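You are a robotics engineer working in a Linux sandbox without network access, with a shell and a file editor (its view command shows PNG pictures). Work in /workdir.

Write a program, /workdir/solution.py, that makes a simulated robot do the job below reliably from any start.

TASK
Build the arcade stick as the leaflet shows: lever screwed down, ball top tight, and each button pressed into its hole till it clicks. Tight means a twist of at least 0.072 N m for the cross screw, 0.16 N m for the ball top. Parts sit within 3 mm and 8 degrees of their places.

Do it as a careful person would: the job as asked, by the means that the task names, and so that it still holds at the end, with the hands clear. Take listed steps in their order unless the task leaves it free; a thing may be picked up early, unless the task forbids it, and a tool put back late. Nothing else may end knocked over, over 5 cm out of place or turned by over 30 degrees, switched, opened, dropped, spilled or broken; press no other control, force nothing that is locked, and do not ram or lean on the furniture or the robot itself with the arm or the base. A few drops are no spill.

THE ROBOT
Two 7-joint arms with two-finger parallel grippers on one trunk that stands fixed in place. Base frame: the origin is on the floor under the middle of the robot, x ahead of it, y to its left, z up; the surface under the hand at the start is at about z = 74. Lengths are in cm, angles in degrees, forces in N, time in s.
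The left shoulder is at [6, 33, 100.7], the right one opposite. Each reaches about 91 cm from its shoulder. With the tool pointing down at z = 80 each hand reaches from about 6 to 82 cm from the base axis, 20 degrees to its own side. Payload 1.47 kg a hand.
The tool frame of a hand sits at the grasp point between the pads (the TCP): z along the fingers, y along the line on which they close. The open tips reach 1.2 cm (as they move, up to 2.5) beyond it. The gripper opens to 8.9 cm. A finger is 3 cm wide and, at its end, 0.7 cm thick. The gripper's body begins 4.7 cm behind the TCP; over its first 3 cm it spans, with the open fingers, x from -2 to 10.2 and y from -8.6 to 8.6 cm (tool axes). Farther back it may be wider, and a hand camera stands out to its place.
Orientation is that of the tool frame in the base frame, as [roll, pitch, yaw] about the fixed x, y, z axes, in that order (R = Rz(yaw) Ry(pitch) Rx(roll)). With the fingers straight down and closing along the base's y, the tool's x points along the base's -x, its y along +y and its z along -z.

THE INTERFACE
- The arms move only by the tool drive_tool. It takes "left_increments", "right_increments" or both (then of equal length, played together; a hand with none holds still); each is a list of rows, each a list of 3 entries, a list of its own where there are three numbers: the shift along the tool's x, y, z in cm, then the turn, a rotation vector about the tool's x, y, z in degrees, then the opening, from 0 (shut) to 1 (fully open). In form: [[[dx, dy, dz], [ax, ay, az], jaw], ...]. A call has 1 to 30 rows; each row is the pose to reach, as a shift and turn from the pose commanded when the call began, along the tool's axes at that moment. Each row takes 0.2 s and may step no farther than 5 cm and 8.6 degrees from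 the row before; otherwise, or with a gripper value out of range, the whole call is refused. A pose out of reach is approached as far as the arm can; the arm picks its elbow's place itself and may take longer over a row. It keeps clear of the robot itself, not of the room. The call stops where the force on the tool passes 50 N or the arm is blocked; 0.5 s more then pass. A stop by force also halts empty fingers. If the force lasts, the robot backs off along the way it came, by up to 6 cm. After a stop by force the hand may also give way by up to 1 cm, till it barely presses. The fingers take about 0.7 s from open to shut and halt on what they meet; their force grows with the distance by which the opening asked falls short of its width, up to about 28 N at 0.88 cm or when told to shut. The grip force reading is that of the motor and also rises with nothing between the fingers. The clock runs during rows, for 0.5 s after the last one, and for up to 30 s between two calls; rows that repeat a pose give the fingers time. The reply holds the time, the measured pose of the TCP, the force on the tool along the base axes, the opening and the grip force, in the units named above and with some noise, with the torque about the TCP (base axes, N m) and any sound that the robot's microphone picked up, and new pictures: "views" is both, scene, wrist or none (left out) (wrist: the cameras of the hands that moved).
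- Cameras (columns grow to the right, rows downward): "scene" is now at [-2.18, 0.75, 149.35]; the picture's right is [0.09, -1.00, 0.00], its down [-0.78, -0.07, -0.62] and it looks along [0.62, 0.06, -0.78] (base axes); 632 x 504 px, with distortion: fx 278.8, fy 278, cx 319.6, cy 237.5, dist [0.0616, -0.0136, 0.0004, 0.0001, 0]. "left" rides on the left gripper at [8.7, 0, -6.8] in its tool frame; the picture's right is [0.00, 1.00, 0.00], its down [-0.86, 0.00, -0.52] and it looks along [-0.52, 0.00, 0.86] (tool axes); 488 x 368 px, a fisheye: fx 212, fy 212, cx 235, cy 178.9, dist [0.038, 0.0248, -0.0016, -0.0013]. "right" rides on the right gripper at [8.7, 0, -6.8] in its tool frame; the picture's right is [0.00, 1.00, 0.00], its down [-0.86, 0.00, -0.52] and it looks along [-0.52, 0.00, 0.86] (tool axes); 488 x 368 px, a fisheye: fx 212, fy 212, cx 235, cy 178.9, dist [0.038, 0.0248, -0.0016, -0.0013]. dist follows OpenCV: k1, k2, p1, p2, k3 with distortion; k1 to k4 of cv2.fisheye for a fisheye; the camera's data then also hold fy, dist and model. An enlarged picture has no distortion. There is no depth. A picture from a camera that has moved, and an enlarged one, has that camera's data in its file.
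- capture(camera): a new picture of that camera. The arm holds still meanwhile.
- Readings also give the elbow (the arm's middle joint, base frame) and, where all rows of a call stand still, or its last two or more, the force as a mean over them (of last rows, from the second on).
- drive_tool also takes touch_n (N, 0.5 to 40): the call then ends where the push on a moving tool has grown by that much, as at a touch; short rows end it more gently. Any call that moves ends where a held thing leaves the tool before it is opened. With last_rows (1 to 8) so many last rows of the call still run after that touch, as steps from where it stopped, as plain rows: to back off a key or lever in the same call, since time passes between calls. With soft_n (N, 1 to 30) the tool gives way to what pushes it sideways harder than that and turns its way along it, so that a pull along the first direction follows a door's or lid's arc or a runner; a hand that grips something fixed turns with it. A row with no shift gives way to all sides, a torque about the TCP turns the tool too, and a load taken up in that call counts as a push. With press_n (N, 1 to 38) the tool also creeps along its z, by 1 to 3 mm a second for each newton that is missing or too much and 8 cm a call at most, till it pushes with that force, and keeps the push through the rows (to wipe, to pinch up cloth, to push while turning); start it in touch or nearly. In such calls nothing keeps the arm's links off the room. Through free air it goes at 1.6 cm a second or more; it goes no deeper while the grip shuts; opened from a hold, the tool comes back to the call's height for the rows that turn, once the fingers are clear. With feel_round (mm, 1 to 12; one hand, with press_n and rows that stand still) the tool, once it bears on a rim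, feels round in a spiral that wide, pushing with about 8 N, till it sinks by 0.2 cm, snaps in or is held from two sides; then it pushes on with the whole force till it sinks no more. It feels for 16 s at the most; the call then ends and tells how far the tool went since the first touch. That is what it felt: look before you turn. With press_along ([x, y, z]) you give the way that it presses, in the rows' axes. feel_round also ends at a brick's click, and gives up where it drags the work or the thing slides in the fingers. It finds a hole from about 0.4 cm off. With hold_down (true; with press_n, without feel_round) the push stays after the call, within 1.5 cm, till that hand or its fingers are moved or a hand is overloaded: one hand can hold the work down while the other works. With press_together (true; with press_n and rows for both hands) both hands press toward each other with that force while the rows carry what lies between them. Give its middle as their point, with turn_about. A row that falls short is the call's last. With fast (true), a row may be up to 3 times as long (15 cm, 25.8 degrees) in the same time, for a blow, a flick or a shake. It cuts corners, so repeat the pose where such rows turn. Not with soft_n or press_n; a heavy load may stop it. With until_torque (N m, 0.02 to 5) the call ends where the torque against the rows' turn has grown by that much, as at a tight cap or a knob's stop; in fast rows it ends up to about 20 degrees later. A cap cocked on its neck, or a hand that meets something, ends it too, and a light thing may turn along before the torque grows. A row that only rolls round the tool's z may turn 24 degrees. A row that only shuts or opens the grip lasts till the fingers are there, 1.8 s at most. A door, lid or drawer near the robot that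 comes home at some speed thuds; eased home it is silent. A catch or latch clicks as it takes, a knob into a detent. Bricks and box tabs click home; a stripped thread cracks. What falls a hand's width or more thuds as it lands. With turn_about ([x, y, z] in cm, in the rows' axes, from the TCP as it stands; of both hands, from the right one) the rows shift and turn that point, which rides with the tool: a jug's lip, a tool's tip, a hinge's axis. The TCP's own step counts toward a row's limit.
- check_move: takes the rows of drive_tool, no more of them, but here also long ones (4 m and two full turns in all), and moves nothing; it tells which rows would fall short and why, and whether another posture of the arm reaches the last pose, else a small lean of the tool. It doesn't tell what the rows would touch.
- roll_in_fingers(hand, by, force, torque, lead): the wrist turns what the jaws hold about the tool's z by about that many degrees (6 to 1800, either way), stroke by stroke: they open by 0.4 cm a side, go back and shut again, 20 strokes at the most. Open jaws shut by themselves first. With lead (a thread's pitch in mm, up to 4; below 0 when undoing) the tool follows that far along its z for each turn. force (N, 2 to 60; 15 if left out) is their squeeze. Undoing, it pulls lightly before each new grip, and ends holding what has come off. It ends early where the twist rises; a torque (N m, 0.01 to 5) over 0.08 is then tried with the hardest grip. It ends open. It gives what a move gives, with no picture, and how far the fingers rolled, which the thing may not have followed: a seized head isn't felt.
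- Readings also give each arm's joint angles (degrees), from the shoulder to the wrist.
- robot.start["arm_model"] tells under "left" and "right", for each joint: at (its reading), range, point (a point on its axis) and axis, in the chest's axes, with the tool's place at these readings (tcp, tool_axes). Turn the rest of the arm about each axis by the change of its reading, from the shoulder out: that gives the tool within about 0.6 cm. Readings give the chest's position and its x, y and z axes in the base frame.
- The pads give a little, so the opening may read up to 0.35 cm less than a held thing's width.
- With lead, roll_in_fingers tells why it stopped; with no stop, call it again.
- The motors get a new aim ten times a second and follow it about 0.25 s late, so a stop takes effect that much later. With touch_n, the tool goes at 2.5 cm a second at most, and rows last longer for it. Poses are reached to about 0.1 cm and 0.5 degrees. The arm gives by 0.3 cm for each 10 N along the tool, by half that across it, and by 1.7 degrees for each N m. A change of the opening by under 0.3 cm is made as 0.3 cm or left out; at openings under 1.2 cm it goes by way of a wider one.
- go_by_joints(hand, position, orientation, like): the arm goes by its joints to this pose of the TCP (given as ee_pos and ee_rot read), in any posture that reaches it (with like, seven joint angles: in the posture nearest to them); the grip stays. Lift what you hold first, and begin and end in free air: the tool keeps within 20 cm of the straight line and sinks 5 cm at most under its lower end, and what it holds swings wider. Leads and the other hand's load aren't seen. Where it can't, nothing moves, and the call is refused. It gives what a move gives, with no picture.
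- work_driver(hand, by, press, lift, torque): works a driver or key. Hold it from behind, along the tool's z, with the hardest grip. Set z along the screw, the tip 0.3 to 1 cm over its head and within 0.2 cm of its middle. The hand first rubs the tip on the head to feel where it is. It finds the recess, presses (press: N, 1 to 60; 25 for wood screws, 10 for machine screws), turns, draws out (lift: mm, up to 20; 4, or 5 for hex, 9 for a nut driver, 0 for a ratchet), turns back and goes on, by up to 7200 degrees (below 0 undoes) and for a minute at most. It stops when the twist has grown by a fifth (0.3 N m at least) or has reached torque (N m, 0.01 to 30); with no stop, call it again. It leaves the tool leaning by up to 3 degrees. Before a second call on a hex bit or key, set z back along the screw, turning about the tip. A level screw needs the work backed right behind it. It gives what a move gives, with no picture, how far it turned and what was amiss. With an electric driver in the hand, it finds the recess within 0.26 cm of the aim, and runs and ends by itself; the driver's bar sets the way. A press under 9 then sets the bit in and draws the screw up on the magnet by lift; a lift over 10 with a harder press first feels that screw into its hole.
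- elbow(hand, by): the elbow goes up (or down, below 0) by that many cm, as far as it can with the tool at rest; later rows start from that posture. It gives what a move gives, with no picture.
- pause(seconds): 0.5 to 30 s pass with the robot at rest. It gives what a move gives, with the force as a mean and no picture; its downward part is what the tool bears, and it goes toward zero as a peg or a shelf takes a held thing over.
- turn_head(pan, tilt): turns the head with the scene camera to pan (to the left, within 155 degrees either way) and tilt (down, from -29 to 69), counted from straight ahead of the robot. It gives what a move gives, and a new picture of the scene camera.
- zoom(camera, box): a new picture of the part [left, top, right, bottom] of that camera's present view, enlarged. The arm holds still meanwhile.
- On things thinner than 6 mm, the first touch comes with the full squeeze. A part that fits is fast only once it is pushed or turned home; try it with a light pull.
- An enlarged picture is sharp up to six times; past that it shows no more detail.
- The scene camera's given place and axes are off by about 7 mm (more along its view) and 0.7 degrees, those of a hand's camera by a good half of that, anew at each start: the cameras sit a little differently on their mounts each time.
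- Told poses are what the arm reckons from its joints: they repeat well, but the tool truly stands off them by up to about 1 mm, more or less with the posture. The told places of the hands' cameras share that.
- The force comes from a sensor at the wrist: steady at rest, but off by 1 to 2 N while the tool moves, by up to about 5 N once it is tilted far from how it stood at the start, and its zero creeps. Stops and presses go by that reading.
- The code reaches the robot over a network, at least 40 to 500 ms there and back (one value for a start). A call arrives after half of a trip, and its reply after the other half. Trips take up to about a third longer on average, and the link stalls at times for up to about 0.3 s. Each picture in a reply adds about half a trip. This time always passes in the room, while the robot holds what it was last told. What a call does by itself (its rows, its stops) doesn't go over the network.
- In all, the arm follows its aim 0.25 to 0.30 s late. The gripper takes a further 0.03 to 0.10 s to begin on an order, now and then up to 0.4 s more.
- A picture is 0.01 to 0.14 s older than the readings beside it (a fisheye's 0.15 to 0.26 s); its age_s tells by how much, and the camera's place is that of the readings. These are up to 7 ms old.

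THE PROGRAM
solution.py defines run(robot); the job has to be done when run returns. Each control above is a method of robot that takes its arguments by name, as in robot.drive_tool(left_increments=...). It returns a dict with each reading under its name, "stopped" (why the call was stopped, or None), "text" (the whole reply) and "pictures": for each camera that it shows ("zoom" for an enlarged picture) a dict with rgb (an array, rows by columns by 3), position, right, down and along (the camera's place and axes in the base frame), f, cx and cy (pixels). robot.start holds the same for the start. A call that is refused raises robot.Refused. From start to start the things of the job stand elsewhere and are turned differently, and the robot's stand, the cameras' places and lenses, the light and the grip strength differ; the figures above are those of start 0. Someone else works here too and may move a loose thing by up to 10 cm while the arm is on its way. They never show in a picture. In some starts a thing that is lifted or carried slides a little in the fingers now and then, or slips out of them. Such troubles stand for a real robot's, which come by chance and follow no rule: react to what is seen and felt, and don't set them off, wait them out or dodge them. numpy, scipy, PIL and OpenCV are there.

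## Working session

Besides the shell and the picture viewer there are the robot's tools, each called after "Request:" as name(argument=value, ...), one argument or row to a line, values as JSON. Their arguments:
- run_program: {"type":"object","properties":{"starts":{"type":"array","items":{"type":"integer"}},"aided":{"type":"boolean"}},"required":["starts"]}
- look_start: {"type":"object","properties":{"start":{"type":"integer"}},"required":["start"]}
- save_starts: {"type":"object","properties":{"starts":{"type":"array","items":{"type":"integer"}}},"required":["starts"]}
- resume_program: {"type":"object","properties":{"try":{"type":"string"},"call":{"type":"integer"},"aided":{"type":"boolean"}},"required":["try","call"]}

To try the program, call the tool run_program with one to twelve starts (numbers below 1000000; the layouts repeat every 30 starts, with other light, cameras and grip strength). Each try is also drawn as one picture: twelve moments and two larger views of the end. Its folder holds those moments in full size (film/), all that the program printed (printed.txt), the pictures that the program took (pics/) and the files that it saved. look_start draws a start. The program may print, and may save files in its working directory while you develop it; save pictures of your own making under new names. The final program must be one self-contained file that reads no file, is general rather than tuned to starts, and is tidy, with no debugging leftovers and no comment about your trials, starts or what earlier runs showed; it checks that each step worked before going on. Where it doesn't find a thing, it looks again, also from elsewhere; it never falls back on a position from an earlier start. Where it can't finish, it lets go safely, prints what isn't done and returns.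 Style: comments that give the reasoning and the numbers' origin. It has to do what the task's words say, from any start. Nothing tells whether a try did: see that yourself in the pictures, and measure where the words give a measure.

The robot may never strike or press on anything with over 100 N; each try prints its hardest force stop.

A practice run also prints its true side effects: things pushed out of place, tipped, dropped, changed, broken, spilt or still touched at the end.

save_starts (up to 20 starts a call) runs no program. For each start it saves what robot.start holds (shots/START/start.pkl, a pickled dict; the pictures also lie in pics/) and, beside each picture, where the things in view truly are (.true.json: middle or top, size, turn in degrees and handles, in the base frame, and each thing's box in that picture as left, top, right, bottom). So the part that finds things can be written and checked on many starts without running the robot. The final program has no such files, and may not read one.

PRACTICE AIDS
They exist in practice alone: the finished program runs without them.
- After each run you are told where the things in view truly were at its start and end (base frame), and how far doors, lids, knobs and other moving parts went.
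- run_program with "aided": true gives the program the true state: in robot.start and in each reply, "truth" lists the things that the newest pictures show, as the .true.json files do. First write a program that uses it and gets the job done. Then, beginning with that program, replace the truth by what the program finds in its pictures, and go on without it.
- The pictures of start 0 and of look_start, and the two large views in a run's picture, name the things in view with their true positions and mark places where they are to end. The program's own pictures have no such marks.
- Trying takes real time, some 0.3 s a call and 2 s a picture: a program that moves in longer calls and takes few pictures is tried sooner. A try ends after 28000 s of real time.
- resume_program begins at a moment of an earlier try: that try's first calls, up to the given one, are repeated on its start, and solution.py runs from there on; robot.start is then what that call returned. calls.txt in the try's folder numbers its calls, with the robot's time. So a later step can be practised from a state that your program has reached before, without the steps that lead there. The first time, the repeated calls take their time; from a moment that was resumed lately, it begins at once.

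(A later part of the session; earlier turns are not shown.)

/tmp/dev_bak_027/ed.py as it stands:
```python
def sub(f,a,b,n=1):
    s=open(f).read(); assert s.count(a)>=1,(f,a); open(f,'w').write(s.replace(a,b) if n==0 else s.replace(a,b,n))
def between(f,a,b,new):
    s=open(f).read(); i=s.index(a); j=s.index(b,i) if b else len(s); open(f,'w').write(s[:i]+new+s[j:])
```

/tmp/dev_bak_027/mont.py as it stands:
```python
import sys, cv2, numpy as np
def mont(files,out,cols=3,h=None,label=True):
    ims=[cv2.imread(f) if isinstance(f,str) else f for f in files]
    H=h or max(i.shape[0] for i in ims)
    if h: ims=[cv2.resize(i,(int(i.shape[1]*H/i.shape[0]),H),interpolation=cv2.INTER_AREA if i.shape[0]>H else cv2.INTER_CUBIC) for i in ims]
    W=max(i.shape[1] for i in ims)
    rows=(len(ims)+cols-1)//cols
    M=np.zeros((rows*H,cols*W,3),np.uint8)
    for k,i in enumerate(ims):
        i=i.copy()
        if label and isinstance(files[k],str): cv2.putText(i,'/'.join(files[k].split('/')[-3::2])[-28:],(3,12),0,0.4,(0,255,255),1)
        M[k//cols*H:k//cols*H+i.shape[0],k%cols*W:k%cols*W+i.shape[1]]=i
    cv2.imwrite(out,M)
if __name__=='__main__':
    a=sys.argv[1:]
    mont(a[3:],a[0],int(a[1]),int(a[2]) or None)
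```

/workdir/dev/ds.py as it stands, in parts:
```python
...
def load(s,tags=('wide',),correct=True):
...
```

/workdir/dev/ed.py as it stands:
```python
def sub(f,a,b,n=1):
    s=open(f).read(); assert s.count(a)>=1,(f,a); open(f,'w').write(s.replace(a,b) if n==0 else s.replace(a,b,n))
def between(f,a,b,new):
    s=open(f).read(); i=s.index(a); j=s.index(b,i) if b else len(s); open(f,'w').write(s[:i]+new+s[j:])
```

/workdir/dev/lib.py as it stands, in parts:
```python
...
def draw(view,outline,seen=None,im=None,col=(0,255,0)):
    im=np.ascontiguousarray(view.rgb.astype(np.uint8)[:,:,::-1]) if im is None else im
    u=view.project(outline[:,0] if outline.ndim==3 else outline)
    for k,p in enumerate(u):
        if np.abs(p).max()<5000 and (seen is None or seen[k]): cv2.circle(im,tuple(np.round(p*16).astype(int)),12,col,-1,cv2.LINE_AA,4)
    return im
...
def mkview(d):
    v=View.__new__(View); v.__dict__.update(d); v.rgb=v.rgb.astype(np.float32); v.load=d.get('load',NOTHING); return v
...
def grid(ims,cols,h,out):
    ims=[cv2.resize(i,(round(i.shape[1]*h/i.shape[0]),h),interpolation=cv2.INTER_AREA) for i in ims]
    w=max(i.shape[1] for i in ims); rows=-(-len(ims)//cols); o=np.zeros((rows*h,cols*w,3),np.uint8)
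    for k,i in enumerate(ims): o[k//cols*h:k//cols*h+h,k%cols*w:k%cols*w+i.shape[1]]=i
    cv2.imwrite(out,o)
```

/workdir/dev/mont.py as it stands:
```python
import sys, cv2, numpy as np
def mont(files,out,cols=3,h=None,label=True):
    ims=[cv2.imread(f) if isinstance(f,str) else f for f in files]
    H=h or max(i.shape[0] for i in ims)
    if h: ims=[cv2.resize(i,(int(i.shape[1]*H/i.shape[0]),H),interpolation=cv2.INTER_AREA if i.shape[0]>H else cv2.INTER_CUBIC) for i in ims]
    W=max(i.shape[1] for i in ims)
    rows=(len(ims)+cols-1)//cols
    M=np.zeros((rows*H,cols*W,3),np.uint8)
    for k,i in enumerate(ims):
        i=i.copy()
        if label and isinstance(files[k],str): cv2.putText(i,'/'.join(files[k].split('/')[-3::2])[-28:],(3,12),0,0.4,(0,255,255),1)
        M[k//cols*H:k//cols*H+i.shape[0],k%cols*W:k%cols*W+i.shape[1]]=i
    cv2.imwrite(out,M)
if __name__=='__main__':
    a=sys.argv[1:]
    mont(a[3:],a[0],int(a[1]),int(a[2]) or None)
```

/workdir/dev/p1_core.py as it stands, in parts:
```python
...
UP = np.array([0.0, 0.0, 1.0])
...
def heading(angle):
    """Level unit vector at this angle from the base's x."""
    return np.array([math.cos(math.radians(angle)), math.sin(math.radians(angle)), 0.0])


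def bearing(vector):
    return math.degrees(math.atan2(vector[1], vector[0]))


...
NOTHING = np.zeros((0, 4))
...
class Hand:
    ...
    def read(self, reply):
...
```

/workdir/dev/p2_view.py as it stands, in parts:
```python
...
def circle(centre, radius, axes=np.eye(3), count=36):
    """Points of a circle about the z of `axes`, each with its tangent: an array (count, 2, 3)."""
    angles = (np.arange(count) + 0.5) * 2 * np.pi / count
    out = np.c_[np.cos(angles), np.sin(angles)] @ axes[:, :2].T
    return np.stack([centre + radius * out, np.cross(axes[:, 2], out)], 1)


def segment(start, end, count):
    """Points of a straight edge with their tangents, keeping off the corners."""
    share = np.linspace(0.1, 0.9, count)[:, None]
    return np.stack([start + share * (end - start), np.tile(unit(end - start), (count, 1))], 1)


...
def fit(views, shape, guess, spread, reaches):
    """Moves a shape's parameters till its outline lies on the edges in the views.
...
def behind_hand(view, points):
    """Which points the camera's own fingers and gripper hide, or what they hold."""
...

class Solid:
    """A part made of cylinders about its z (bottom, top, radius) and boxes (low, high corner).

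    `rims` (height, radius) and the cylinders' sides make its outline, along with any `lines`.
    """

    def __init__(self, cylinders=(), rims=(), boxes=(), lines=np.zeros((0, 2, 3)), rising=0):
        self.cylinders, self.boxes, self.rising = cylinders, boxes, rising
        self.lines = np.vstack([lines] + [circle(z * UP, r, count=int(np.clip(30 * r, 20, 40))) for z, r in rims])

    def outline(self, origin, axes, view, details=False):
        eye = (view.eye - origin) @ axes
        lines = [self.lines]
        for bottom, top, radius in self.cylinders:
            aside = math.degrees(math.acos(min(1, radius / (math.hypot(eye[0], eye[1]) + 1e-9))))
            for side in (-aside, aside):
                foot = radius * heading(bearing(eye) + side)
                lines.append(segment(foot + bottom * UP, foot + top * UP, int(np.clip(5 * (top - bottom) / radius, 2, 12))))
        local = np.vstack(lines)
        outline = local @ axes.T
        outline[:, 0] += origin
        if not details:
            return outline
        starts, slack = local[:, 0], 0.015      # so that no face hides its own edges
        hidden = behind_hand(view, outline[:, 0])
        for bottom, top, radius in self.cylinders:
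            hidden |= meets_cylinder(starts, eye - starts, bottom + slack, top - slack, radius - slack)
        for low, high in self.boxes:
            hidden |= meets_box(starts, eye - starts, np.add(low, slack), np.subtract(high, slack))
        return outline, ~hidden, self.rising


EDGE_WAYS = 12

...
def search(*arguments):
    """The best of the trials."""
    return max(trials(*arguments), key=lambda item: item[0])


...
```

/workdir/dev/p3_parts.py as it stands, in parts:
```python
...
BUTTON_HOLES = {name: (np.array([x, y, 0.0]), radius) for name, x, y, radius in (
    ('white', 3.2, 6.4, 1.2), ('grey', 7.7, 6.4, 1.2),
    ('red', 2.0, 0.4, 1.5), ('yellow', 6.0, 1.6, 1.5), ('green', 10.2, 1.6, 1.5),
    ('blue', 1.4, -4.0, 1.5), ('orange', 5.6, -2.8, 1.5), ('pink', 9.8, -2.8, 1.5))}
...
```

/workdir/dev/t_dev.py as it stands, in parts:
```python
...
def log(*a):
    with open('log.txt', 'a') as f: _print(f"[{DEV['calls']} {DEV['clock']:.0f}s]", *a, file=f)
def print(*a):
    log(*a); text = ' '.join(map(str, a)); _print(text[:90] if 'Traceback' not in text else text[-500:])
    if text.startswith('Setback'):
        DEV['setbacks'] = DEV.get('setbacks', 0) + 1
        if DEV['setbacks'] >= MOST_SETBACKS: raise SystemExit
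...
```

```bash
cd /workdir
cp -r dev /tmp/dev_bak_027; cd runs; grep -h END 027_*/log.txt; echo; grep -v 'sight [lr] case\|STEP' 027_start63/log.txt | cut -c1-200
```

```text
[680 1552s] END real 2759
[692 1183s] END real 2076
[609 1277s] END real 2269
[562 1080s] END real 1877
[908 1698s] END real 2968
[690 1486s] END real 2404

[78 164s]  sight l driver #1 q 0.74 err [0.   0.02 0.02] tilt 0.0/0 tip [-0.1   0.12  0.02] yaw 0.6
[84 192s]  screw [74.09 24.76 74.35] True #3 q 0.39 err [ 0.04 -0.13  0.01] tilt 80.0/79
[90 207s]  screw [77.68 24.32 74.35] True #5 q 0.44 err [ 0.02 -0.01 -0.1 ] tilt 80.0/79
[90 207s]  survey []
[90 207s]  slide (array([-3., -1.,  0.]), ['lever'])
[93 216s]  sight l lever #6 q 0.85 err [-0.04 -0.01  0.06] tilt 0.0/0 yaw -0.2
[96 223s]  grip lever l lean 0 reach 44 w 0.88 at [46.88 15.93 81.51]
[99 230s]   lower touch off [ 0.1  -0.1   0.35] F [ 0.7 -0.7 -0.2]
[101 234s]  set down [36.4   2.67 85.47]
[107 245s]  grip case l lean 0 reach 56 w 7.33 at [57.2  11.13 78.9 ]
[112 252s]  slide (array([-2.,  0.,  0.]), [])
[118 265s]  grip case l lean 0 reach 54 w 7.36 at [55.08 10.72 79.01]
[126 279s]  sight l lever #11 q 0.89 err [0.04 0.03 0.05] tilt 0.0/0 yaw -0.3
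[129 286s]  grip lever l lean 0 reach 43 w 4.39 at [36.14  2.91 79.2 ]
[133 294s]  held lever #12 q 0.69 hold [-0.07  0.02  2.4 ] z [ 0.01 -0.01 -1.  ] err [-0.02 -0.04 -0.  ] tilt 0.6/0 yaw 0.5
[139 308s]   lower free off [ 0.01  0.03 -0.01] F [ 0.4 -0.1 -1.2]
[144 315s]  seat lever 0.01 #14 q 0.79 err [-0.03  0.02  0.03] tilt 0.0/0 yaw 0.4
[147 323s]  sight l first screw #15 q 0.66 err [ 0.01 -0.08  0.01] tilt 80.0/79
[150 331s]  grip first screw l lean 0 reach 68 w 0.92 at [73.35 26.3  76.53]
[163 354s]  held first screw #17 q 0.74 hold [-1.05  0.06  2.06] z [ 0.02  0.01 -1.  ] err [-0.1  -0.05 -0.01] tilt 1.1/2
[166 358s]  held first screw #18 q 0.79 hold [-1.01  0.01  2.05] z [ 0.02  0.01 -1.  ] err [-0.04  0.06  0.03] tilt 0.2/1
[174 369s]   lower touch off [0.04 0.   0.7 ] F [ 0.1  0.2 -0.2]
[178 373s]  held first screw #20 q 0.78 hold [-0.97  0.01  1.99] z [ 0.02  0.02 -1.  ] err [0.01 0.04 0.11] tilt 0.3/1
[186 384s]   lower free off [-0.05 -0.02 -0.06] F [-0.1  0.   0.2]
[191 391s]  seat first screw 0.39 #22 q 0.67 err [-0.1   0.03 -0.06] tilt 0.0/0
[194 397s]  sight l second screw #23 q 0.62 err [ 0.04  0.05 -0.08] tilt 80.0/79
[196 402s]   lower touch off [ 0.01 -0.1   0.15] F [-0.1 -0.2  0.9]
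[197 404s]  grip second screw l lean 0 reach 71 w 0.88 at [76.79 22.97 76.52]
[210 426s]  held second screw #25 q 0.78 hold [-1.13  0.01  2.04] z [-0.01 -0.01 -1.  ] err [-0.11  0.03  0.04] tilt 0.9/0
[213 434s]  held second screw #26 q 0.74 hold [-1.05 -0.01  2.01] z [-0.01  0.01 -1.  ] err [0.07 0.06 0.1 ] tilt 0.9/1
[221 445s]   lower free off [-0.05 -0.06  0.12] F [ 0.  -0.5  0.8]
[226 452s]  seat second screw 0.45 #28 q 0.67 err [ 0.02 -0.02  0.01] tilt 0.0/0
[229 458s]  sight l driver #29 q 0.74 err [0.   0.01 0.07] tilt 0.0/0 tip [-0.1   0.11  0.07] yaw 0.3
[232 467s]  grip driver l lean 0 reach 49 w 4.19 at [54.98 32.87 94.25]
[236 473s]  held driver #30 q 0.80 hold [ 0.09  0.01 -0.07] z [-0.01  0.01 -1.  ] err [0.02 0.03 0.1 ] tilt 0.7/1 tip [-0.01 -0.    0.1 ] yaw 0.4
[242 505s] work_driver | the twist has grown | click 0.0 | []
[246 511s]  held driver #32 q 0.66 hold [ 0.1   0.03 -0.19] z [-0.  0. -1.] err [0.14 0.   0.25] tilt 0.3/0 tip [ 0.07 -0.1   0.25] yaw 0.2
[252 543s] work_driver | the twist has grown | click 0.0 | []
[256 548s]  held driver #34 q 0.74 hold [ 0.18 -0.01 -0.3 ] z [ 0.01  0.   -1.  ] err [ 0.13 -0.05  0.24] tilt 0.2/0 tip [0.08 0.03 0.24] yaw -0.4
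[259 551s]  sight l block #35 q 1.00 err [-0.01  0.03  0.04] tilt 0.0/0 yaw 0.2
[263 568s]   lower touch off [-0.01  0.08  0.39] F [ 0.1 -0.3 -2.1]
[268 577s]  sight l washer #36 q 0.75 err [0.04 0.02 0.06] tilt 0.0/0
[271 583s]  grip washer l lean 0 reach 60 w 3.8 at [66.32 34.81 79.1 ]
[275 589s]  held washer #37 q 0.90 hold [-0.57  0.02  2.12] z [ 0.02 -0.01 -1.  ] err [ 0.08 -0.08  0.03] tilt 1.3/0
[281 601s]   lower free off [ 0.08 -0.01  0.07] F [ 1.7 -2.1  0.8]
[286 608s]  seat washer -0.05 #39 q 0.54 err [-0.05 -0.04 -0.03] tilt 0.0/0
[289 614s]  sight l ball #40 q 0.94 err [0.   0.05 0.01] tilt 0.0/0
[292 620s]  grip ball l lean 0 reach 48 w 3.37 at [52.79 23.05 77.27]
[296 626s]  held ball #41 q 0.97 hold [0.08 0.03 1.49] z [-0.   -0.01 -1.  ] err [ 0.   -0.05  0.09] tilt 0.2/1
[302 635s]   lower touch off [ 0.04 -0.01  0.28] F [0.  0.3 0.7]
[303 701s] roll_in_fingers | None | None None | ['fingers rolled: 1090.0', 'strokes: 7']
[304 737s] roll_in_fingers | the twist at the wrist rose to the torque asked for | None None | ['fingers rolled: 300.0', 'strokes: 4']
[308 741s]  seat ball 0.13 #43 q 0.90 err [ 0.   -0.09  0.15] tilt 0.0/0
[313 757s]  sight r white #44 q 0.73 err [ 0.01 -0.02 -0.03] tilt 0.0/0
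[316 763s]  grip white r lean 0 reach 71 w 2.72 at [ 76.43 -24.9   78.7 ]
[320 770s]  held white #45 q 0.47 hold [-0.62 -0.02  2.08] z [ 0.01  0.   -1.  ] err [-0.    0.06 -0.01] tilt 0.2/0
[326 780s]   lower touch off [ 0.02 -0.01  0.1 ] F [ 0.1  1.8 -0.2]
[331 787s]  seat white 0.21 #47 q 0.40 err [0.08 0.03 0.01] tilt 0.0/0
[333 793s]   lower touch off [0.07 0.01 0.65] F [-0.6  0.3 -0.1]
[337 801s] !! drive_tool None snap
[341 808s]  sight r grey #48 q 0.77 err [ 0.   -0.01 -0.03] tilt 0.0/0
[344 814s]  grip grey r lean 0 reach 56 w 2.72 at [ 62.03 -39.75  78.73]
[348 821s]  held grey #49 q 0.61 hold [-0.74  0.02  2.17] z [ 0.02  0.   -1.  ] err [ 0.   -0.05 -0.08] tilt 1.2/0
[354 831s]   lower touch off [-0.01 -0.07  0.59] F [-0.2 -0.2 -0.5]
[358 834s]  held grey #51 q 0.59 hold [-0.72  0.03  2.2 ] z [ 0.02  0.   -1.  ] err [ 0.03 -0.03 -0.09] tilt 0.3/1
[364 846s]   lower free off [-0.03 -0.05  0.  ] F [ 0.9  0.8 -1. ]
[369 853s]  seat grey 0.21 #53 q 0.50 err [-0.01  0.04  0.03] tilt 0.0/0
[371 860s]   lower touch off [-0.01  0.04  0.64] F [-0.5  0.3 -0.2]
[372 862s] !! drive_tool None snap
[377 877s]  sight l red #54 q 0.68 err [ 0.02  0.03 -0.01] tilt 0.0/0
[380 883s]  grip red l lean 20 reach 76 w 3.31 at [75.21  1.24 78.76]
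[384 889s]  held red #55 q 0.72 hold [-0.48  0.02  2.03] z [ 0.37  0.   -0.93] err [0.   0.02 0.11] tilt 1.3/0
[390 898s]   lower touch off [-0.05  0.04  0.63] F [ 0.   0.  -0.6]
[394 902s]  held red #57 q 0.70 hold [-0.45  0.02  2.03] z [ 0.37  0.   -0.93] err [ 0.07 -0.01  0.04] tilt 0.4/1
[400 912s]   lower free off [-0.01  0.05  0.07] F [ 0.1  0.3 -0.1]
[405 920s]  seat red 0.25 #59 q 0.64 err [ 0.12 -0.07  0.09] tilt 0.0/0
[407 925s]   lower touch off [-0.04 -0.06  0.64] F [0.1 0.  0.8]
[413 936s] !! drive_tool None snap
[418 948s]  sight r yellow #60 q 0.79 err [ 0.04 -0.02 -0.01] tilt 0.0/0
[421 954s]  grip yellow r lean 0 reach 50 w 3.28 at [ 56.02 -32.68  78.72]
[425 961s]  held yellow #61 q 0.44 hold [-0.68  0.    2.14] z [ 0.03  0.   -1.  ] err [-0.08  0.05  0.  ] tilt 1.5/0
[431 973s]   lower free off [-0.06  0.01 -0.01] F [-1.1  0.8 -1.1]
[436 980s]  seat yellow 0.2 #63 q 0.55 err [ 0.02 -0.04  0.03] tilt 0.0/0
[438 987s]   lower touch off [ 0.04 -0.    0.63] F [-0.4  0.6 -0.2]
[439 989s] !! drive_tool None snap
[443 994s]  sight r green #64 q 0.81 err [ 0.02 -0.02 -0.03] tilt 0.0/0
[446 1001s]  grip green r lean 0 reach 41 w 3.31 at [ 41.69 -11.95  78.66]
[450 1007s]  held green #65 q 0.56 hold [-0.57  0.02  2.09] z [ 0.01  0.01 -1.  ] err [ 0.05 -0.   -0.06] tilt 0.3/0
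[456 1017s]   lower free off [-0.03 -0.04 -0.06] F [-0.6  0.5 -0.9]
[461 1024s]  seat green 0.16 #67 q 0.60 err [0.03 0.03 0.01] tilt 0.0/0
[463 1030s]   lower touch off [0.03 0.03 0.59] F [-0.6  0.8  0. ]
[466 1037s] !! drive_tool None snap
[471 1050s]  sight l blue #68 q 0.70 err [ 0.05 -0.05  0.01] tilt 0.0/0
[474 1057s]  grip blue l lean 10 reach 74 w 3.31 at [76.91 11.31 78.76]
[478 1063s]  held blue #69 q 0.58 hold [-0.66  0.    2.13] z [ 0.19 -0.01 -0.98] err [-0.02  0.01 -0.06] tilt 0.8/0
[484 1072s]   lower touch off [-0.08  0.01  0.53] F [-0.2  0.   0.2]
[488 1076s]  held blue #71 q 0.64 hold [-0.65  0.01  2.1 ] z [ 0.19 -0.01 -0.98] err [ 0.02 -0.02 -0.02] tilt 0.3/1
[494 1086s]   lower touch off [ 0.03 -0.05  0.65] F [-0.1  0.1  0.2]
[498 1090s]  held blue #73 q 0.60 hold [-0.67  0.02  2.09] z [ 0.19 -0.01 -0.98] err [-0.05  0.04 -0.01] tilt 0.2/1
[504 1099s]   lower touch off [-0.05 -0.01  0.73] F [-0.3  0.4  0.2]
[508 1103s]  held blue #75 q 0.63 hold [-0.65  0.01  2.1 ] z [ 0.19 -0.   -0.98] err [ 0.02 -0.04 -0.09] tilt 0.1/1
[514 1113s]   lower free off [ 0.01 -0.01  0.02] F [-0.1 -0.1 -0.2]
[519 1120s]  seat blue 0.22 #77 q 0.56 err [ 0.1  -0.03  0.04] tilt 0.0/0
[521 1126s]   lower touch off [0.06 0.01 0.65] F [-0.2  0.   0.3]
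[524 1132s] !! drive_tool None snap
[529 1146s]  sight r orange #78 q 0.79 err [ 0.06 -0.02 -0.03] tilt 0.0/0
[532 1152s]  grip orange r lean 0 reach 63 w 3.31 at [ 68.28 -24.    78.7 ]
[536 1159s]  held orange #79 q 0.52 hold [-0.73 -0.02  2.2 ] z [ 0.04  0.   -1.  ] err [-0.11 -0.06 -0.14] tilt 1.9/0
[542 1170s]   lower touch off [-0.04 -0.02  0.54] F [-1.   0.6 -1.3]
[546 1174s]  held orange #81 q 0.63 hold [-0.75  0.01  2.18] z [ 0.02  0.   -1.  ] err [-0.08 -0.05 -0.08] tilt 0.7/2
[552 1183s]   lower touch off [-0.06 -0.02  0.57] F [-1.2  0.3 -1.4]
[556 1188s]  held orange #83 q 0.60 hold [-0.75 -0.01  2.18] z [ 0.02  0.   -1.  ] err [-0.02 -0.05 -0.09] tilt 0.1/1
[562 1197s]   lower touch off [-0.   -0.04  0.75] F [-0.7  0.4 -1. ]
[566 1201s]  held orange #85 q 0.64 hold [-0.74 -0.01  2.13] z [ 0.03  0.   -1.  ] err [-0.04 -0.1  -0.09] tilt 0.1/1
[572 1211s]   lower free off [-0.01  0.02 -0.05] F [-0.8  0.5 -1.1]
[577 1218s]  seat orange 0.21 #87 q 0.47 err [ 0.03  0.04 -0.02] tilt 0.0/0
[579 1223s]   lower touch off [ 0.   -0.06  0.69] F [-0.7  0.5  0.1]
[581 1228s] !! drive_tool None snap
[585 1233s]  sight r pink #88 q 0.70 err [-0.01 -0.01 -0.03] tilt 0.0/0
[588 1239s]  grip pink r lean 0 reach 49 w 3.31 at [ 52.33 -16.54  78.71]
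[592 1244s]  held pink #89 q 0.56 hold [-0.54  0.    2.16] z [-0.  0. -1.] err [ 0.05 -0.   -0.09] tilt 0.2/0
[598 1254s]   lower free off [ 0.01 -0.01 -0.05] F [-0.9  0.5 -1.3]
[603 1262s]  seat pink 0.2 #91 q 0.47 err [ 0.05  0.04 -0.02] tilt 0.0/0
[605 1267s]   lower touch off [0.01 0.03 0.68] F [-1.   0.6 -1.1]
[606 1269s] !! drive_tool None snap
[607 1271s] The arcade stick is built.
[609 1277s] END real 2269
```

```bash
cd /workdir; cat > dev/sum.py <<'E'
import sys,glob,re,collections
import numpy as np
Q=collections.defaultdict(list); 
for d in sorted(glob.glob(f'/workdir/runs/{sys.argv[1]}*')):
    L=open(d+'/log.txt').read().split('\n'); out=[]; step=''; tries=0
    def flush():
        if tries>2 or (tries>1 and 'drive' in step): out.append(f'{step}x{tries}')
    for l in L:
        m=re.search(r'STEP (\S+) ?(.*?) ?\(real',l)
        if m: flush(); step=m[1].replace('place_','').replace('_button','').replace('fit_','')+(':'+m[2].split()[0] if m[2] else ''); tries=-1 if 'place_screw' in l else 0
        if ' held ' in l and '#' in l: tries+=1
        m=re.search(r'\] +(sight [lr]|held|seat) (.*?) (?:\S+ )?#\d+ q (\S+)',l)
        if m:
            n=m[2]; n='screw' if 'screw' in n or n in('first','second') else 'button' if n.split()[0] in 'white grey red yellow green blue orange pink'.split() else n
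            Q[m[1].split()[0]+' '+n].append(float(m[3]))
        if re.search('Setback|REFUSED|REST FAILED|Traceback|Not done|is built|MISSING|survey \[\'',l) or ('!!' in l and 'None snap' not in l): flush(); tries=0; out.append('\n   '+l[:150])
    print(d.split('/')[-1],L[-2],' '.join(out))
if len(sys.argv)>2:
    for k,v in sorted(Q.items()): print(f'{k}: n{len(v)} {np.sort(v)[:3]} med {np.median(v):.2f}',end=' | ')
E
python3 dev/sum.py 027 q; echo; cd runs; sed -n '/STEP place_screw second/,/STEP put_driver/p' 027_start61/log.txt | grep -v 'sight l case' | cut -c1-190 | head -40; echo; sed -n '/STEP place_button yellow/,$p' 027_start62/log.txt | cut -c1-190 | head -14
```

```text
027_start61 [680 1552s] END real 2759 
   [89 176s]  survey ['lever err [-2.85 -5.69  0.  ] tilt 0.0/0 yaw -3.0'] 
   [92 184s] Setback: the lever is not where it was. drive_screw:secondx5 
   [303 855s] Setback: the second screw could not be driven home. drive_screw:secondx2 button:greyx4 button:redx4 button:greenx4 
   [680 1552s] !! drive_tool stopped in row 16 (left hand): the held thing left the tool; the commanded pose is now the measured one thud 
   [680 1552s] Setback: the orange has slipped out of the fingers.
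027_start62 [692 1183s] END real 2076 washerx3 ballx3 button:redx8 button:yellowx4 
   [563 1002s] Setback: the yellow has not dropped into its place. 
   [628 1094s]  survey ['yellow MISSING'] 
   [628 1094s] Setback: the yellow is nowhere to be seen. 
   [692 1183s]  survey ['yellow MISSING'] 
   [692 1183s] Setback: the yellow is nowhere to be seen.
027_start63 [609 1277s] END real 2269 button:bluex4 button:orangex4 
   [607 1271s] The arcade stick is built.
027_start65 [562 1080s] END real 1877 put_driver_backx2 washerx3 
   [560 1075s] The arcade stick is built.
027_start66 [908 1698s] END real 2968 drive_screw:secondx3 button:whitex4 button:redx4 button:yellowx4 button:greenx8 button:bluex4 button:orangex8 button:pinkx8 
   [906 1691s] The arcade stick is built.
027_start67 [690 1486s] END real 2404 
   [148 344s] Setback: the first screw is not where it was. button:greenx4 button:pinkx4 
   [689 1482s] The arcade stick is built.
held ball: n9 [0.9  0.91 0.93] med 0.97 | held button: n111 [0.44 0.45 0.46] med 0.60 | held driver: n27 [0.66 0.7  0.74] med 0.80 | held lever: n6 [0.69 0.75 0.79] med 0.79 | held screw: n25 [0.69 0.73 0.74] med 0.78 | held washer: n10 [0.78 0.9  0.9 ] med 0.95 | seat ball: n6 [0.77 0.83 0.9 ] med 0.91 | seat button: n42 [0.2  0.4  0.41] med 0.54 | seat lever: n6 [0.73 0.78 0.78] med 0.79 | seat screw: n12 [0.64 0.64 0.64] med 0.68 | seat washer: n6 [0.4  0.44 0.54] med 0.54 | sight ball: n8 [0.9 0.9 0.9] med 0.92 | sight block: n8 [1. 1. 1.] med 1.00 | sight button: n46 [0.5  0.53 0.53] med 0.73 | sight case: n192 [0.82 0.86 0.86] med 0.99 | sight driver: n18 [0.62 0.62 0.65] med 0.74 | sight lever: n9 [0.09 0.82 0.83] med 0.85 | sight screw: n18 [0.08 0.43 0.52] med 0.67 | sight washer: n6 [0.73 0.73 0.75] med 0.75 | 
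[201 376s] STEP place_screw second screw (real 561)
[204 380s]  sight l second screw #22 q 0.66 err [-0.08 -0.04  0.08] tilt 80.0/80
[206 384s]   lower touch off [0.03 0.02 0.13] F [0.1 0.5 0. ]
[207 386s]  grip second screw l lean 0 reach 67 w 0.9 at [63.56 -0.91 76.56]
[220 403s]  held second screw #24 q 0.74 hold [-1.09 -0.03  2.07] z [ 0.03 -0.   -1.  ] err [-0.13 -0.05  0.03] tilt 1.7/2
[223 407s]  held second screw #25 q 0.86 hold [-1.06  0.01  2.02] z [ 0.04 -0.   -1.  ] err [-0.11 -0.02  0.08] tilt 0.3/1
[231 415s]   lower free off [-0.03 -0.06 -0.06] F [ 0.1  0.1 -0.1]
[236 422s]  seat second screw 0.5 #27 q 0.66 err [-0.09 -0.04  0.03] tilt 0.0/0
[236 422s] STEP drive_screw first screw (real 640)
[239 426s]  sight l driver #28 q 0.80 err [-0.03  0.02  0.09] tilt 0.0/0 tip [-0.13  0.02  0.09] yaw 0.3
[242 433s]  grip driver l lean 0 reach 41 w 4.19 at [46.01 41.41 94.32]
[246 439s]  held driver #29 q 0.79 hold [-0.01 -0.03  0.09] z [-0.01 -0.   -1.  ] err [ 0.03 -0.06  0.05] tilt 0.8/0 tip [ 0.15 -0.09  0.05] yaw -0.4
[252 469s] work_driver | the twist has grown | click 0.0 | []
[253 470s] STEP drive_screw second screw (real 739)
[256 474s]  held driver #31 q 0.83 hold [-0.04 -0.03  0.11] z [-0.04 -0.   -1.  ] err [ 0.15  0.02 -0.03] tilt 1.6/1 tip [ 0.68 -0.05 -0.02] yaw -0.1
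[262 562s] work_driver | the bit has left its recess | None 0.0 | []
[266 565s]  held driver #33 q 0.87 hold [-0.05 -0.04  0.1 ] z [-0.04  0.   -1.  ] err [0.06 0.01 0.07] tilt 0.3/2 tip [ 0.71 -0.04  0.07] yaw 0.1
[272 663s] work_driver | the bit has found no recess | None 0.0 | []
[276 666s]  held driver #35 q 0.74 hold [ 0.08 -0.02  0.61] z [-0.04  0.01 -1.  ] err [-0.09 -0.01 -0.09] tilt 0.5/3 tip [ 0.81 -0.08 -0.19] yaw -0.3
[282 743s] work_driver | the bit has found no recess | None 0.0 | []
[286 747s]  held driver #37 q 0.75 hold [ 0.14 -0.    0.59] z [-0.04  0.01 -1.  ] err [-0.01 -0.05 -0.14] tilt 0.4/3 tip [ 0.97 -0.19 -0.14] yaw -0.0
[292 824s] work_driver | the bit has found no recess | None 0.0 | []
[296 827s]  held driver #39 q 0.76 hold [ 0.27 -0.02  0.46] z [-0.    0.01 -1.  ] err [-0.    0.    0.04] tilt 2.4/4 tip [ 0.37  0.03 -0.04] yaw -0.2
[302 854s] work_driver | it turns freely and follows no thread | None 0.0 | []
[303 855s] Setback: the second screw could not be driven home.
[306 860s]  held driver #41 q 0.83 hold [ 0.37 -0.01  0.6 ] z [ 0.03  0.   -1.  ] err [ 0.05 -0.05  0.12] tilt 1.7/2 tip [0.03 0.04 0.12] yaw -0.7
[309 862s]  sight l block #42 q 1.00 err [0.01 0.02 0.03] tilt 0.0/0 yaw 0.3
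[313 878s]   lower touch off [-0.05 -0.07  0.15] F [ 0.9 -0.6 -1.9]
[349 930s]  sight l driver #43 q 0.74 err [ 0.09 -0.09  0.04] tilt 0.0/1 tip [ 0.39 -0.29  0.04] yaw 0.3
[349 930s]  survey []
[352 941s]  sight l driver #44 q 0.66 err [ 0.09 -0.15  0.05] tilt 0.0/1 tip [ 0.39 -0.35  0.05] yaw 0.6
[355 948s]  grip driver l lean 0 reach 41 w 4.19 at [46.27 41.05 94.2 ]
[359 953s]  held driver #45 q 0.78 hold [ 0.07  0.01 -0.05] z [ 0.02  0.01 -1.  ] err [ 0.01 -0.01  0.04] tilt 1.6/1 tip [ 0.   -0.03  0.05] yaw -1.3
[365 983s] work_driver | the twist has grown | click 0.0 | []
[366 984s] STEP put_driver_back (real 1864)

[511 931s] STEP place_button yellow (real 1692)
[515 943s]  sight r yellow #80 q 0.73 err [0.07 0.03 0.01] tilt 0.0/0
[518 948s]  grip yellow r lean 0 reach 52 w 3.31 at [ 57.21 -24.47  78.64]
[522 954s]  held yellow #81 q 0.48 hold [-0.45  0.01  2.02] z [ 0.11 -0.   -0.99] err [-0.02  0.02  0.07] tilt 6.7/0
[525 957s]  sight r case #82 q 0.92 err [-0.02  0.04  0.04] tilt 0.0/0 yaw -0.1
[528 963s]   lower touch off [ 0.03 -0.1   0.48] F [-0.5  0.  -0.5]
[532 967s]  held yellow #83 q 0.46 hold [-0.4  -0.    2.04] z [ 0.12 -0.   -0.99] err [-0.02  0.06  0.07] tilt 0.2/6
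[535 969s]  sight r case #84 q 0.99 err [-0.03  0.02  0.04] tilt 0.0/0 yaw -0.1
[538 974s]   lower touch off [-0.01 -0.02  0.52] F [-0.8  0.6  0.1]
[542 977s]  held yellow #85 q 0.50 hold [-0.4   0.01  2.  ] z [ 0.12 -0.   -0.99] err [0.07 0.04 0.09] tilt 0.6/6
[545 980s]  sight r case #86 q 0.99 err [0.   0.04 0.04] tilt 0.0/0 yaw -0.1
[548 985s]   lower touch off [ 0.06 -0.    0.87] F [-0.6  0.3  0.3]
[552 988s]  held yellow #87 q 0.52 hold [-0.39  0.    2.01] z [ 0.12 -0.   -0.99] err [0.01 0.1  0.05] tilt 0.1/6
[555 990s]  sight r case #88 q 0.99 err [-0.01  0.02  0.03] tilt 0.0/0 yaw -0.1/workdir/dev/sum.py:16: SyntaxWarning: invalid escape sequence '\['
  if re.search('Setback|REFUSED|REST FAILED|Traceback|Not done|is built|MISSING|survey \[\'',l) or ('!!' in l and 'None snap' not in l): flush(); tries=0; out.append('\n   '+l[:150])
```

```bash
cd /workdir/runs; sed -i "s/if re.search('Setback/if re.search(r'Setback/; s/survey \\\\\[\\\\''/survey \\\\[.[a-z]'/" ../dev/sum.py; python3 ../dev/mont.py /tmp/a.jpg 3 440 027_start62/m081* 027_start63/m079* 027_start63/m045* 027_start61/m029* 027_start61/m031* 027_start63/m080* && echo ok
```

```text
ok
```

View /tmp/a.jpg

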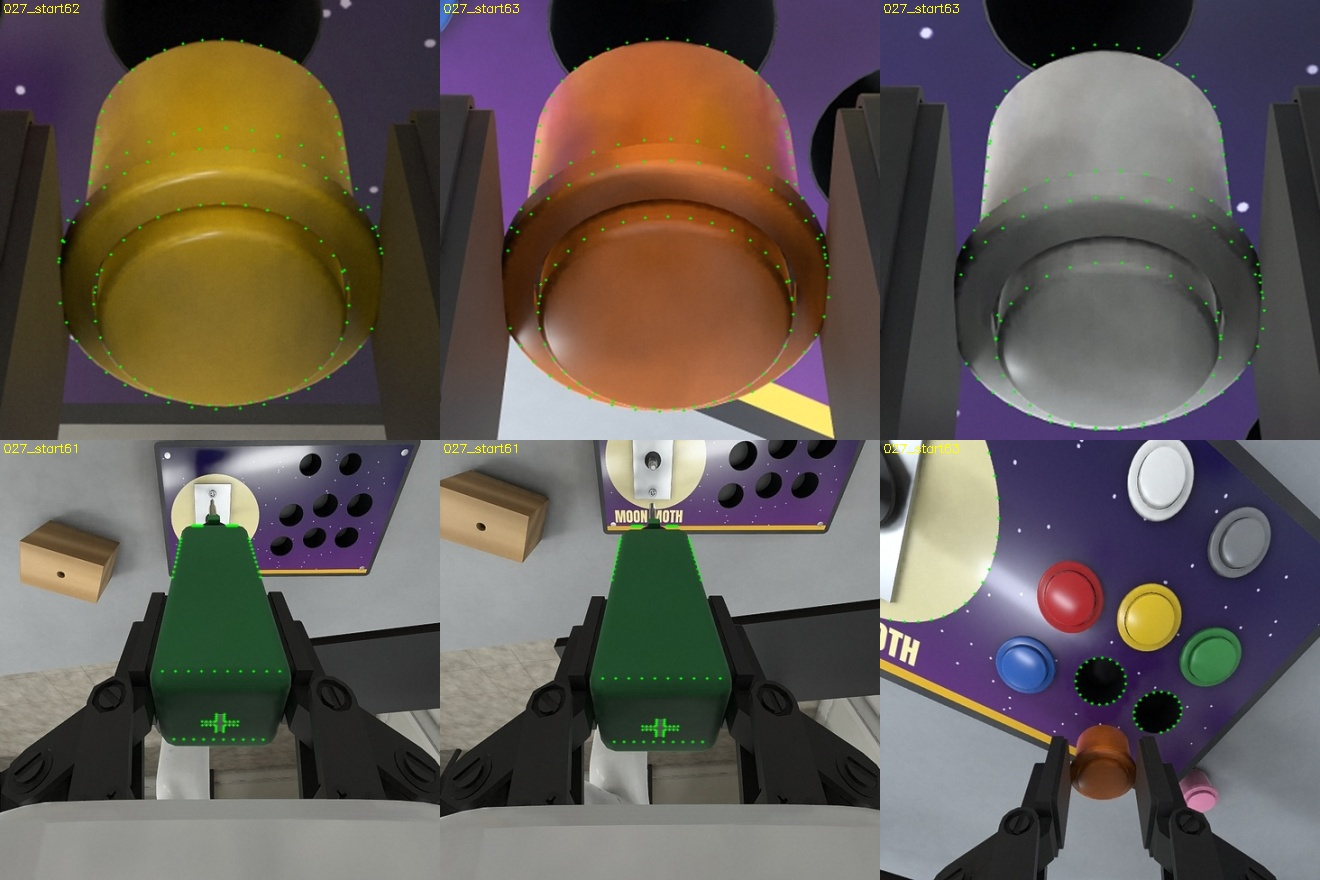

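```bash
cd /workdir/dev; python3 - <<'E'
from ed import *
between('p2_view.py','class Solid:','        local = np.vstack(lines)','''class Solid:
    """A part made of cylinders about its z (bottom, top, radius) and boxes (low, high corner).

    Its outline consists of the cylinders' sides, any `lines`, sharp `rims` (height, radius) and `rounds`:
    rims (height, radius) that are rounded off by a third number, which is below 0 for a lower edge.
    """

    def __init__(self, cylinders=(), rims=(), boxes=(), lines=np.zeros((0, 2, 3)), rising=0, rounds=()):
        self.cylinders, self.boxes, self.rising, self.rounds = cylinders, boxes, rising, rounds
        self.lines = np.vstack([lines] + [circle(z * UP, r, count=int(np.clip(30 * r, 20, 40))) for z, r in rims])

    def outline(self, origin, axes, view, details=False):
        eye = (view.eye - origin) @ axes
        lines, blunt = [self.lines], [np.zeros(len(self.lines), bool)]
        for z, radius, corner in self.rounds:
            # A round edge shows only where the line of sight grazes it.
            rim = circle((z - corner) * UP, radius - abs(corner), count=40)
            out, sight = np.cross(rim[:, 1], UP), eye - rim[:, 0]
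            slope = np.arctan(-(out * sight).sum(1) / sight[:, 2])[:, None]
            rim[:, 0] += abs(corner) * (np.cos(slope) * out + np.sin(slope) * UP)
            lines.append(rim)
            blunt.append(slope[:, 0] * np.sign(corner) < -0.1)
        for bottom, top, radius in self.cylinders:
            aside = math.degrees(math.acos(min(1, radius / (math.hypot(eye[0], eye[1]) + 1e-9))))
            for side in (-aside, aside):
                foot = radius * heading(bearing(eye) + side)
                lines.append(segment(foot + bottom * UP, foot + top * UP, int(np.clip(5 * (top - bottom) / radius, 2, 12))))
                blunt.append(np.zeros(len(lines[-1]), bool))
''')
sub('p2_view.py',"hidden = behind_hand(view, outline[:, 0])\n        for bottom","hidden = np.concatenate(blunt) | behind_hand(view, outline[:, 0])\n        for bottom")
E
cat > bfit.py <<'E'
from lib import *
import re
BN=list(BUTTON_HOLES)
def items(small):
    out=[]
    for f in sorted(glob.glob('/workdir/runs/027_*/v*.pkl')):
        m=re.search(r'v\d+_(held|sight|seat)_(\w+)\.pkl',f)
        if not m or m[2] not in BN or (BUTTON_HOLES[m[2]][1]<1.3)!=small: continue
        d,o,A,o0,T=pickle.load(open(f,'rb')); t=T[m[2]+' push button']
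        if t['tilt']>0: continue
        out.append((m[1],f,d,np.array(t['centre'])-1.57*UP,o+A@[0,0,1.57]-1.57*UP))
    return out
E
cat > /tmp/f.py <<'E'
from bfit import *
import random
src=open('/workdir/dev/p2_view.py').read()
src=src[src.index('class Solid'):src.index('EDGE_WAYS = 12')].replace('int(np.clip(5 * (top - bottom) / radius, 2, 12))','8 if bottom<1 else 2').replace('int(np.clip(30 * r, 20, 40))','40'); exec(src)
def mk(p):
    rb,cf,zf,rf,zt,ct,ri,zi,rc,zc,cc=p
    return Solid([(cf,zf,rb),(zf,zt-ct,rf),(zt-ct,zc-cc,rc)],[(zf,rf),(zi,ri)],rounds=[(0,rb,-cf),(zt,rf,ct),(zc,rc,cc)])
ims=[]
for small in (False,True):
    I=items(small); random.seed(1); random.shuffle(I)
    I=[i for i in I if i[0]=='held'][:9]+[i for i in I if i[0]=='sight'][:9]
    views=[mkview(i[2]) for i in I]
    for v in views: v.load=NOTHING
    R=1.16 if small else 1.46
    p0=np.r_[R,.25,2.53,R+.185,2.82,.15,R-.16,2.82,R-.21,3.14,.15]; n=len(p0)
    def shape(p,view,details=False):
        k=views.index(view); return mk(p[:n]).outline(I[k][4]*[1,1,0]+I[k][3]*UP+p[n+3*k:n+3*k+3],np.eye(3),view,details)
    p=np.r_[p0,np.zeros(3*len(I))]
    for it in range(2):
        p,q=fit(views,shape,p,np.r_[.02,.1,.05,.02,.05,.08,.04,.05,.03,.02,.08,[.1,.1,.05]*len(I)],(.12,.08,.05,.03) if it==0 else (.05,.03)); print(p[:n],round(q,2),'dz',p[n+2::3][:9].mean().round(3),p[n+2::3][9:].mean().round(3))
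    for k in (0,1,9):
        out,seen,_=shape(p,views[k],True); ims.append(draw(views[k],out,seen))
grid(ims,3,440,'/tmp/a.jpg')
E
cp /tmp/f.py _f.py; time python3 _f.py
```

```text
[1.484 0.438 2.431 1.672 2.817 0.153 1.303 2.812 1.25  3.161 0.15 ] 0.9 dz 0.032 -0.014
[1.486 0.412 2.413 1.675 2.795 0.149 1.306 2.794 1.252 3.167 0.193] 0.9 dz 0.043 -0.018
[1.183 0.43  2.435 1.374 2.786 0.111 0.992 2.793 0.949 3.149 0.126] 0.89 dz 0.009 -0.001
[1.185 0.403 2.416 1.377 2.768 0.111 0.997 2.782 0.95  3.149 0.154] 0.88 dz 0.018 -0.006
real	0m9.865s
user	0m10.348s
sys	0m0.334s
```

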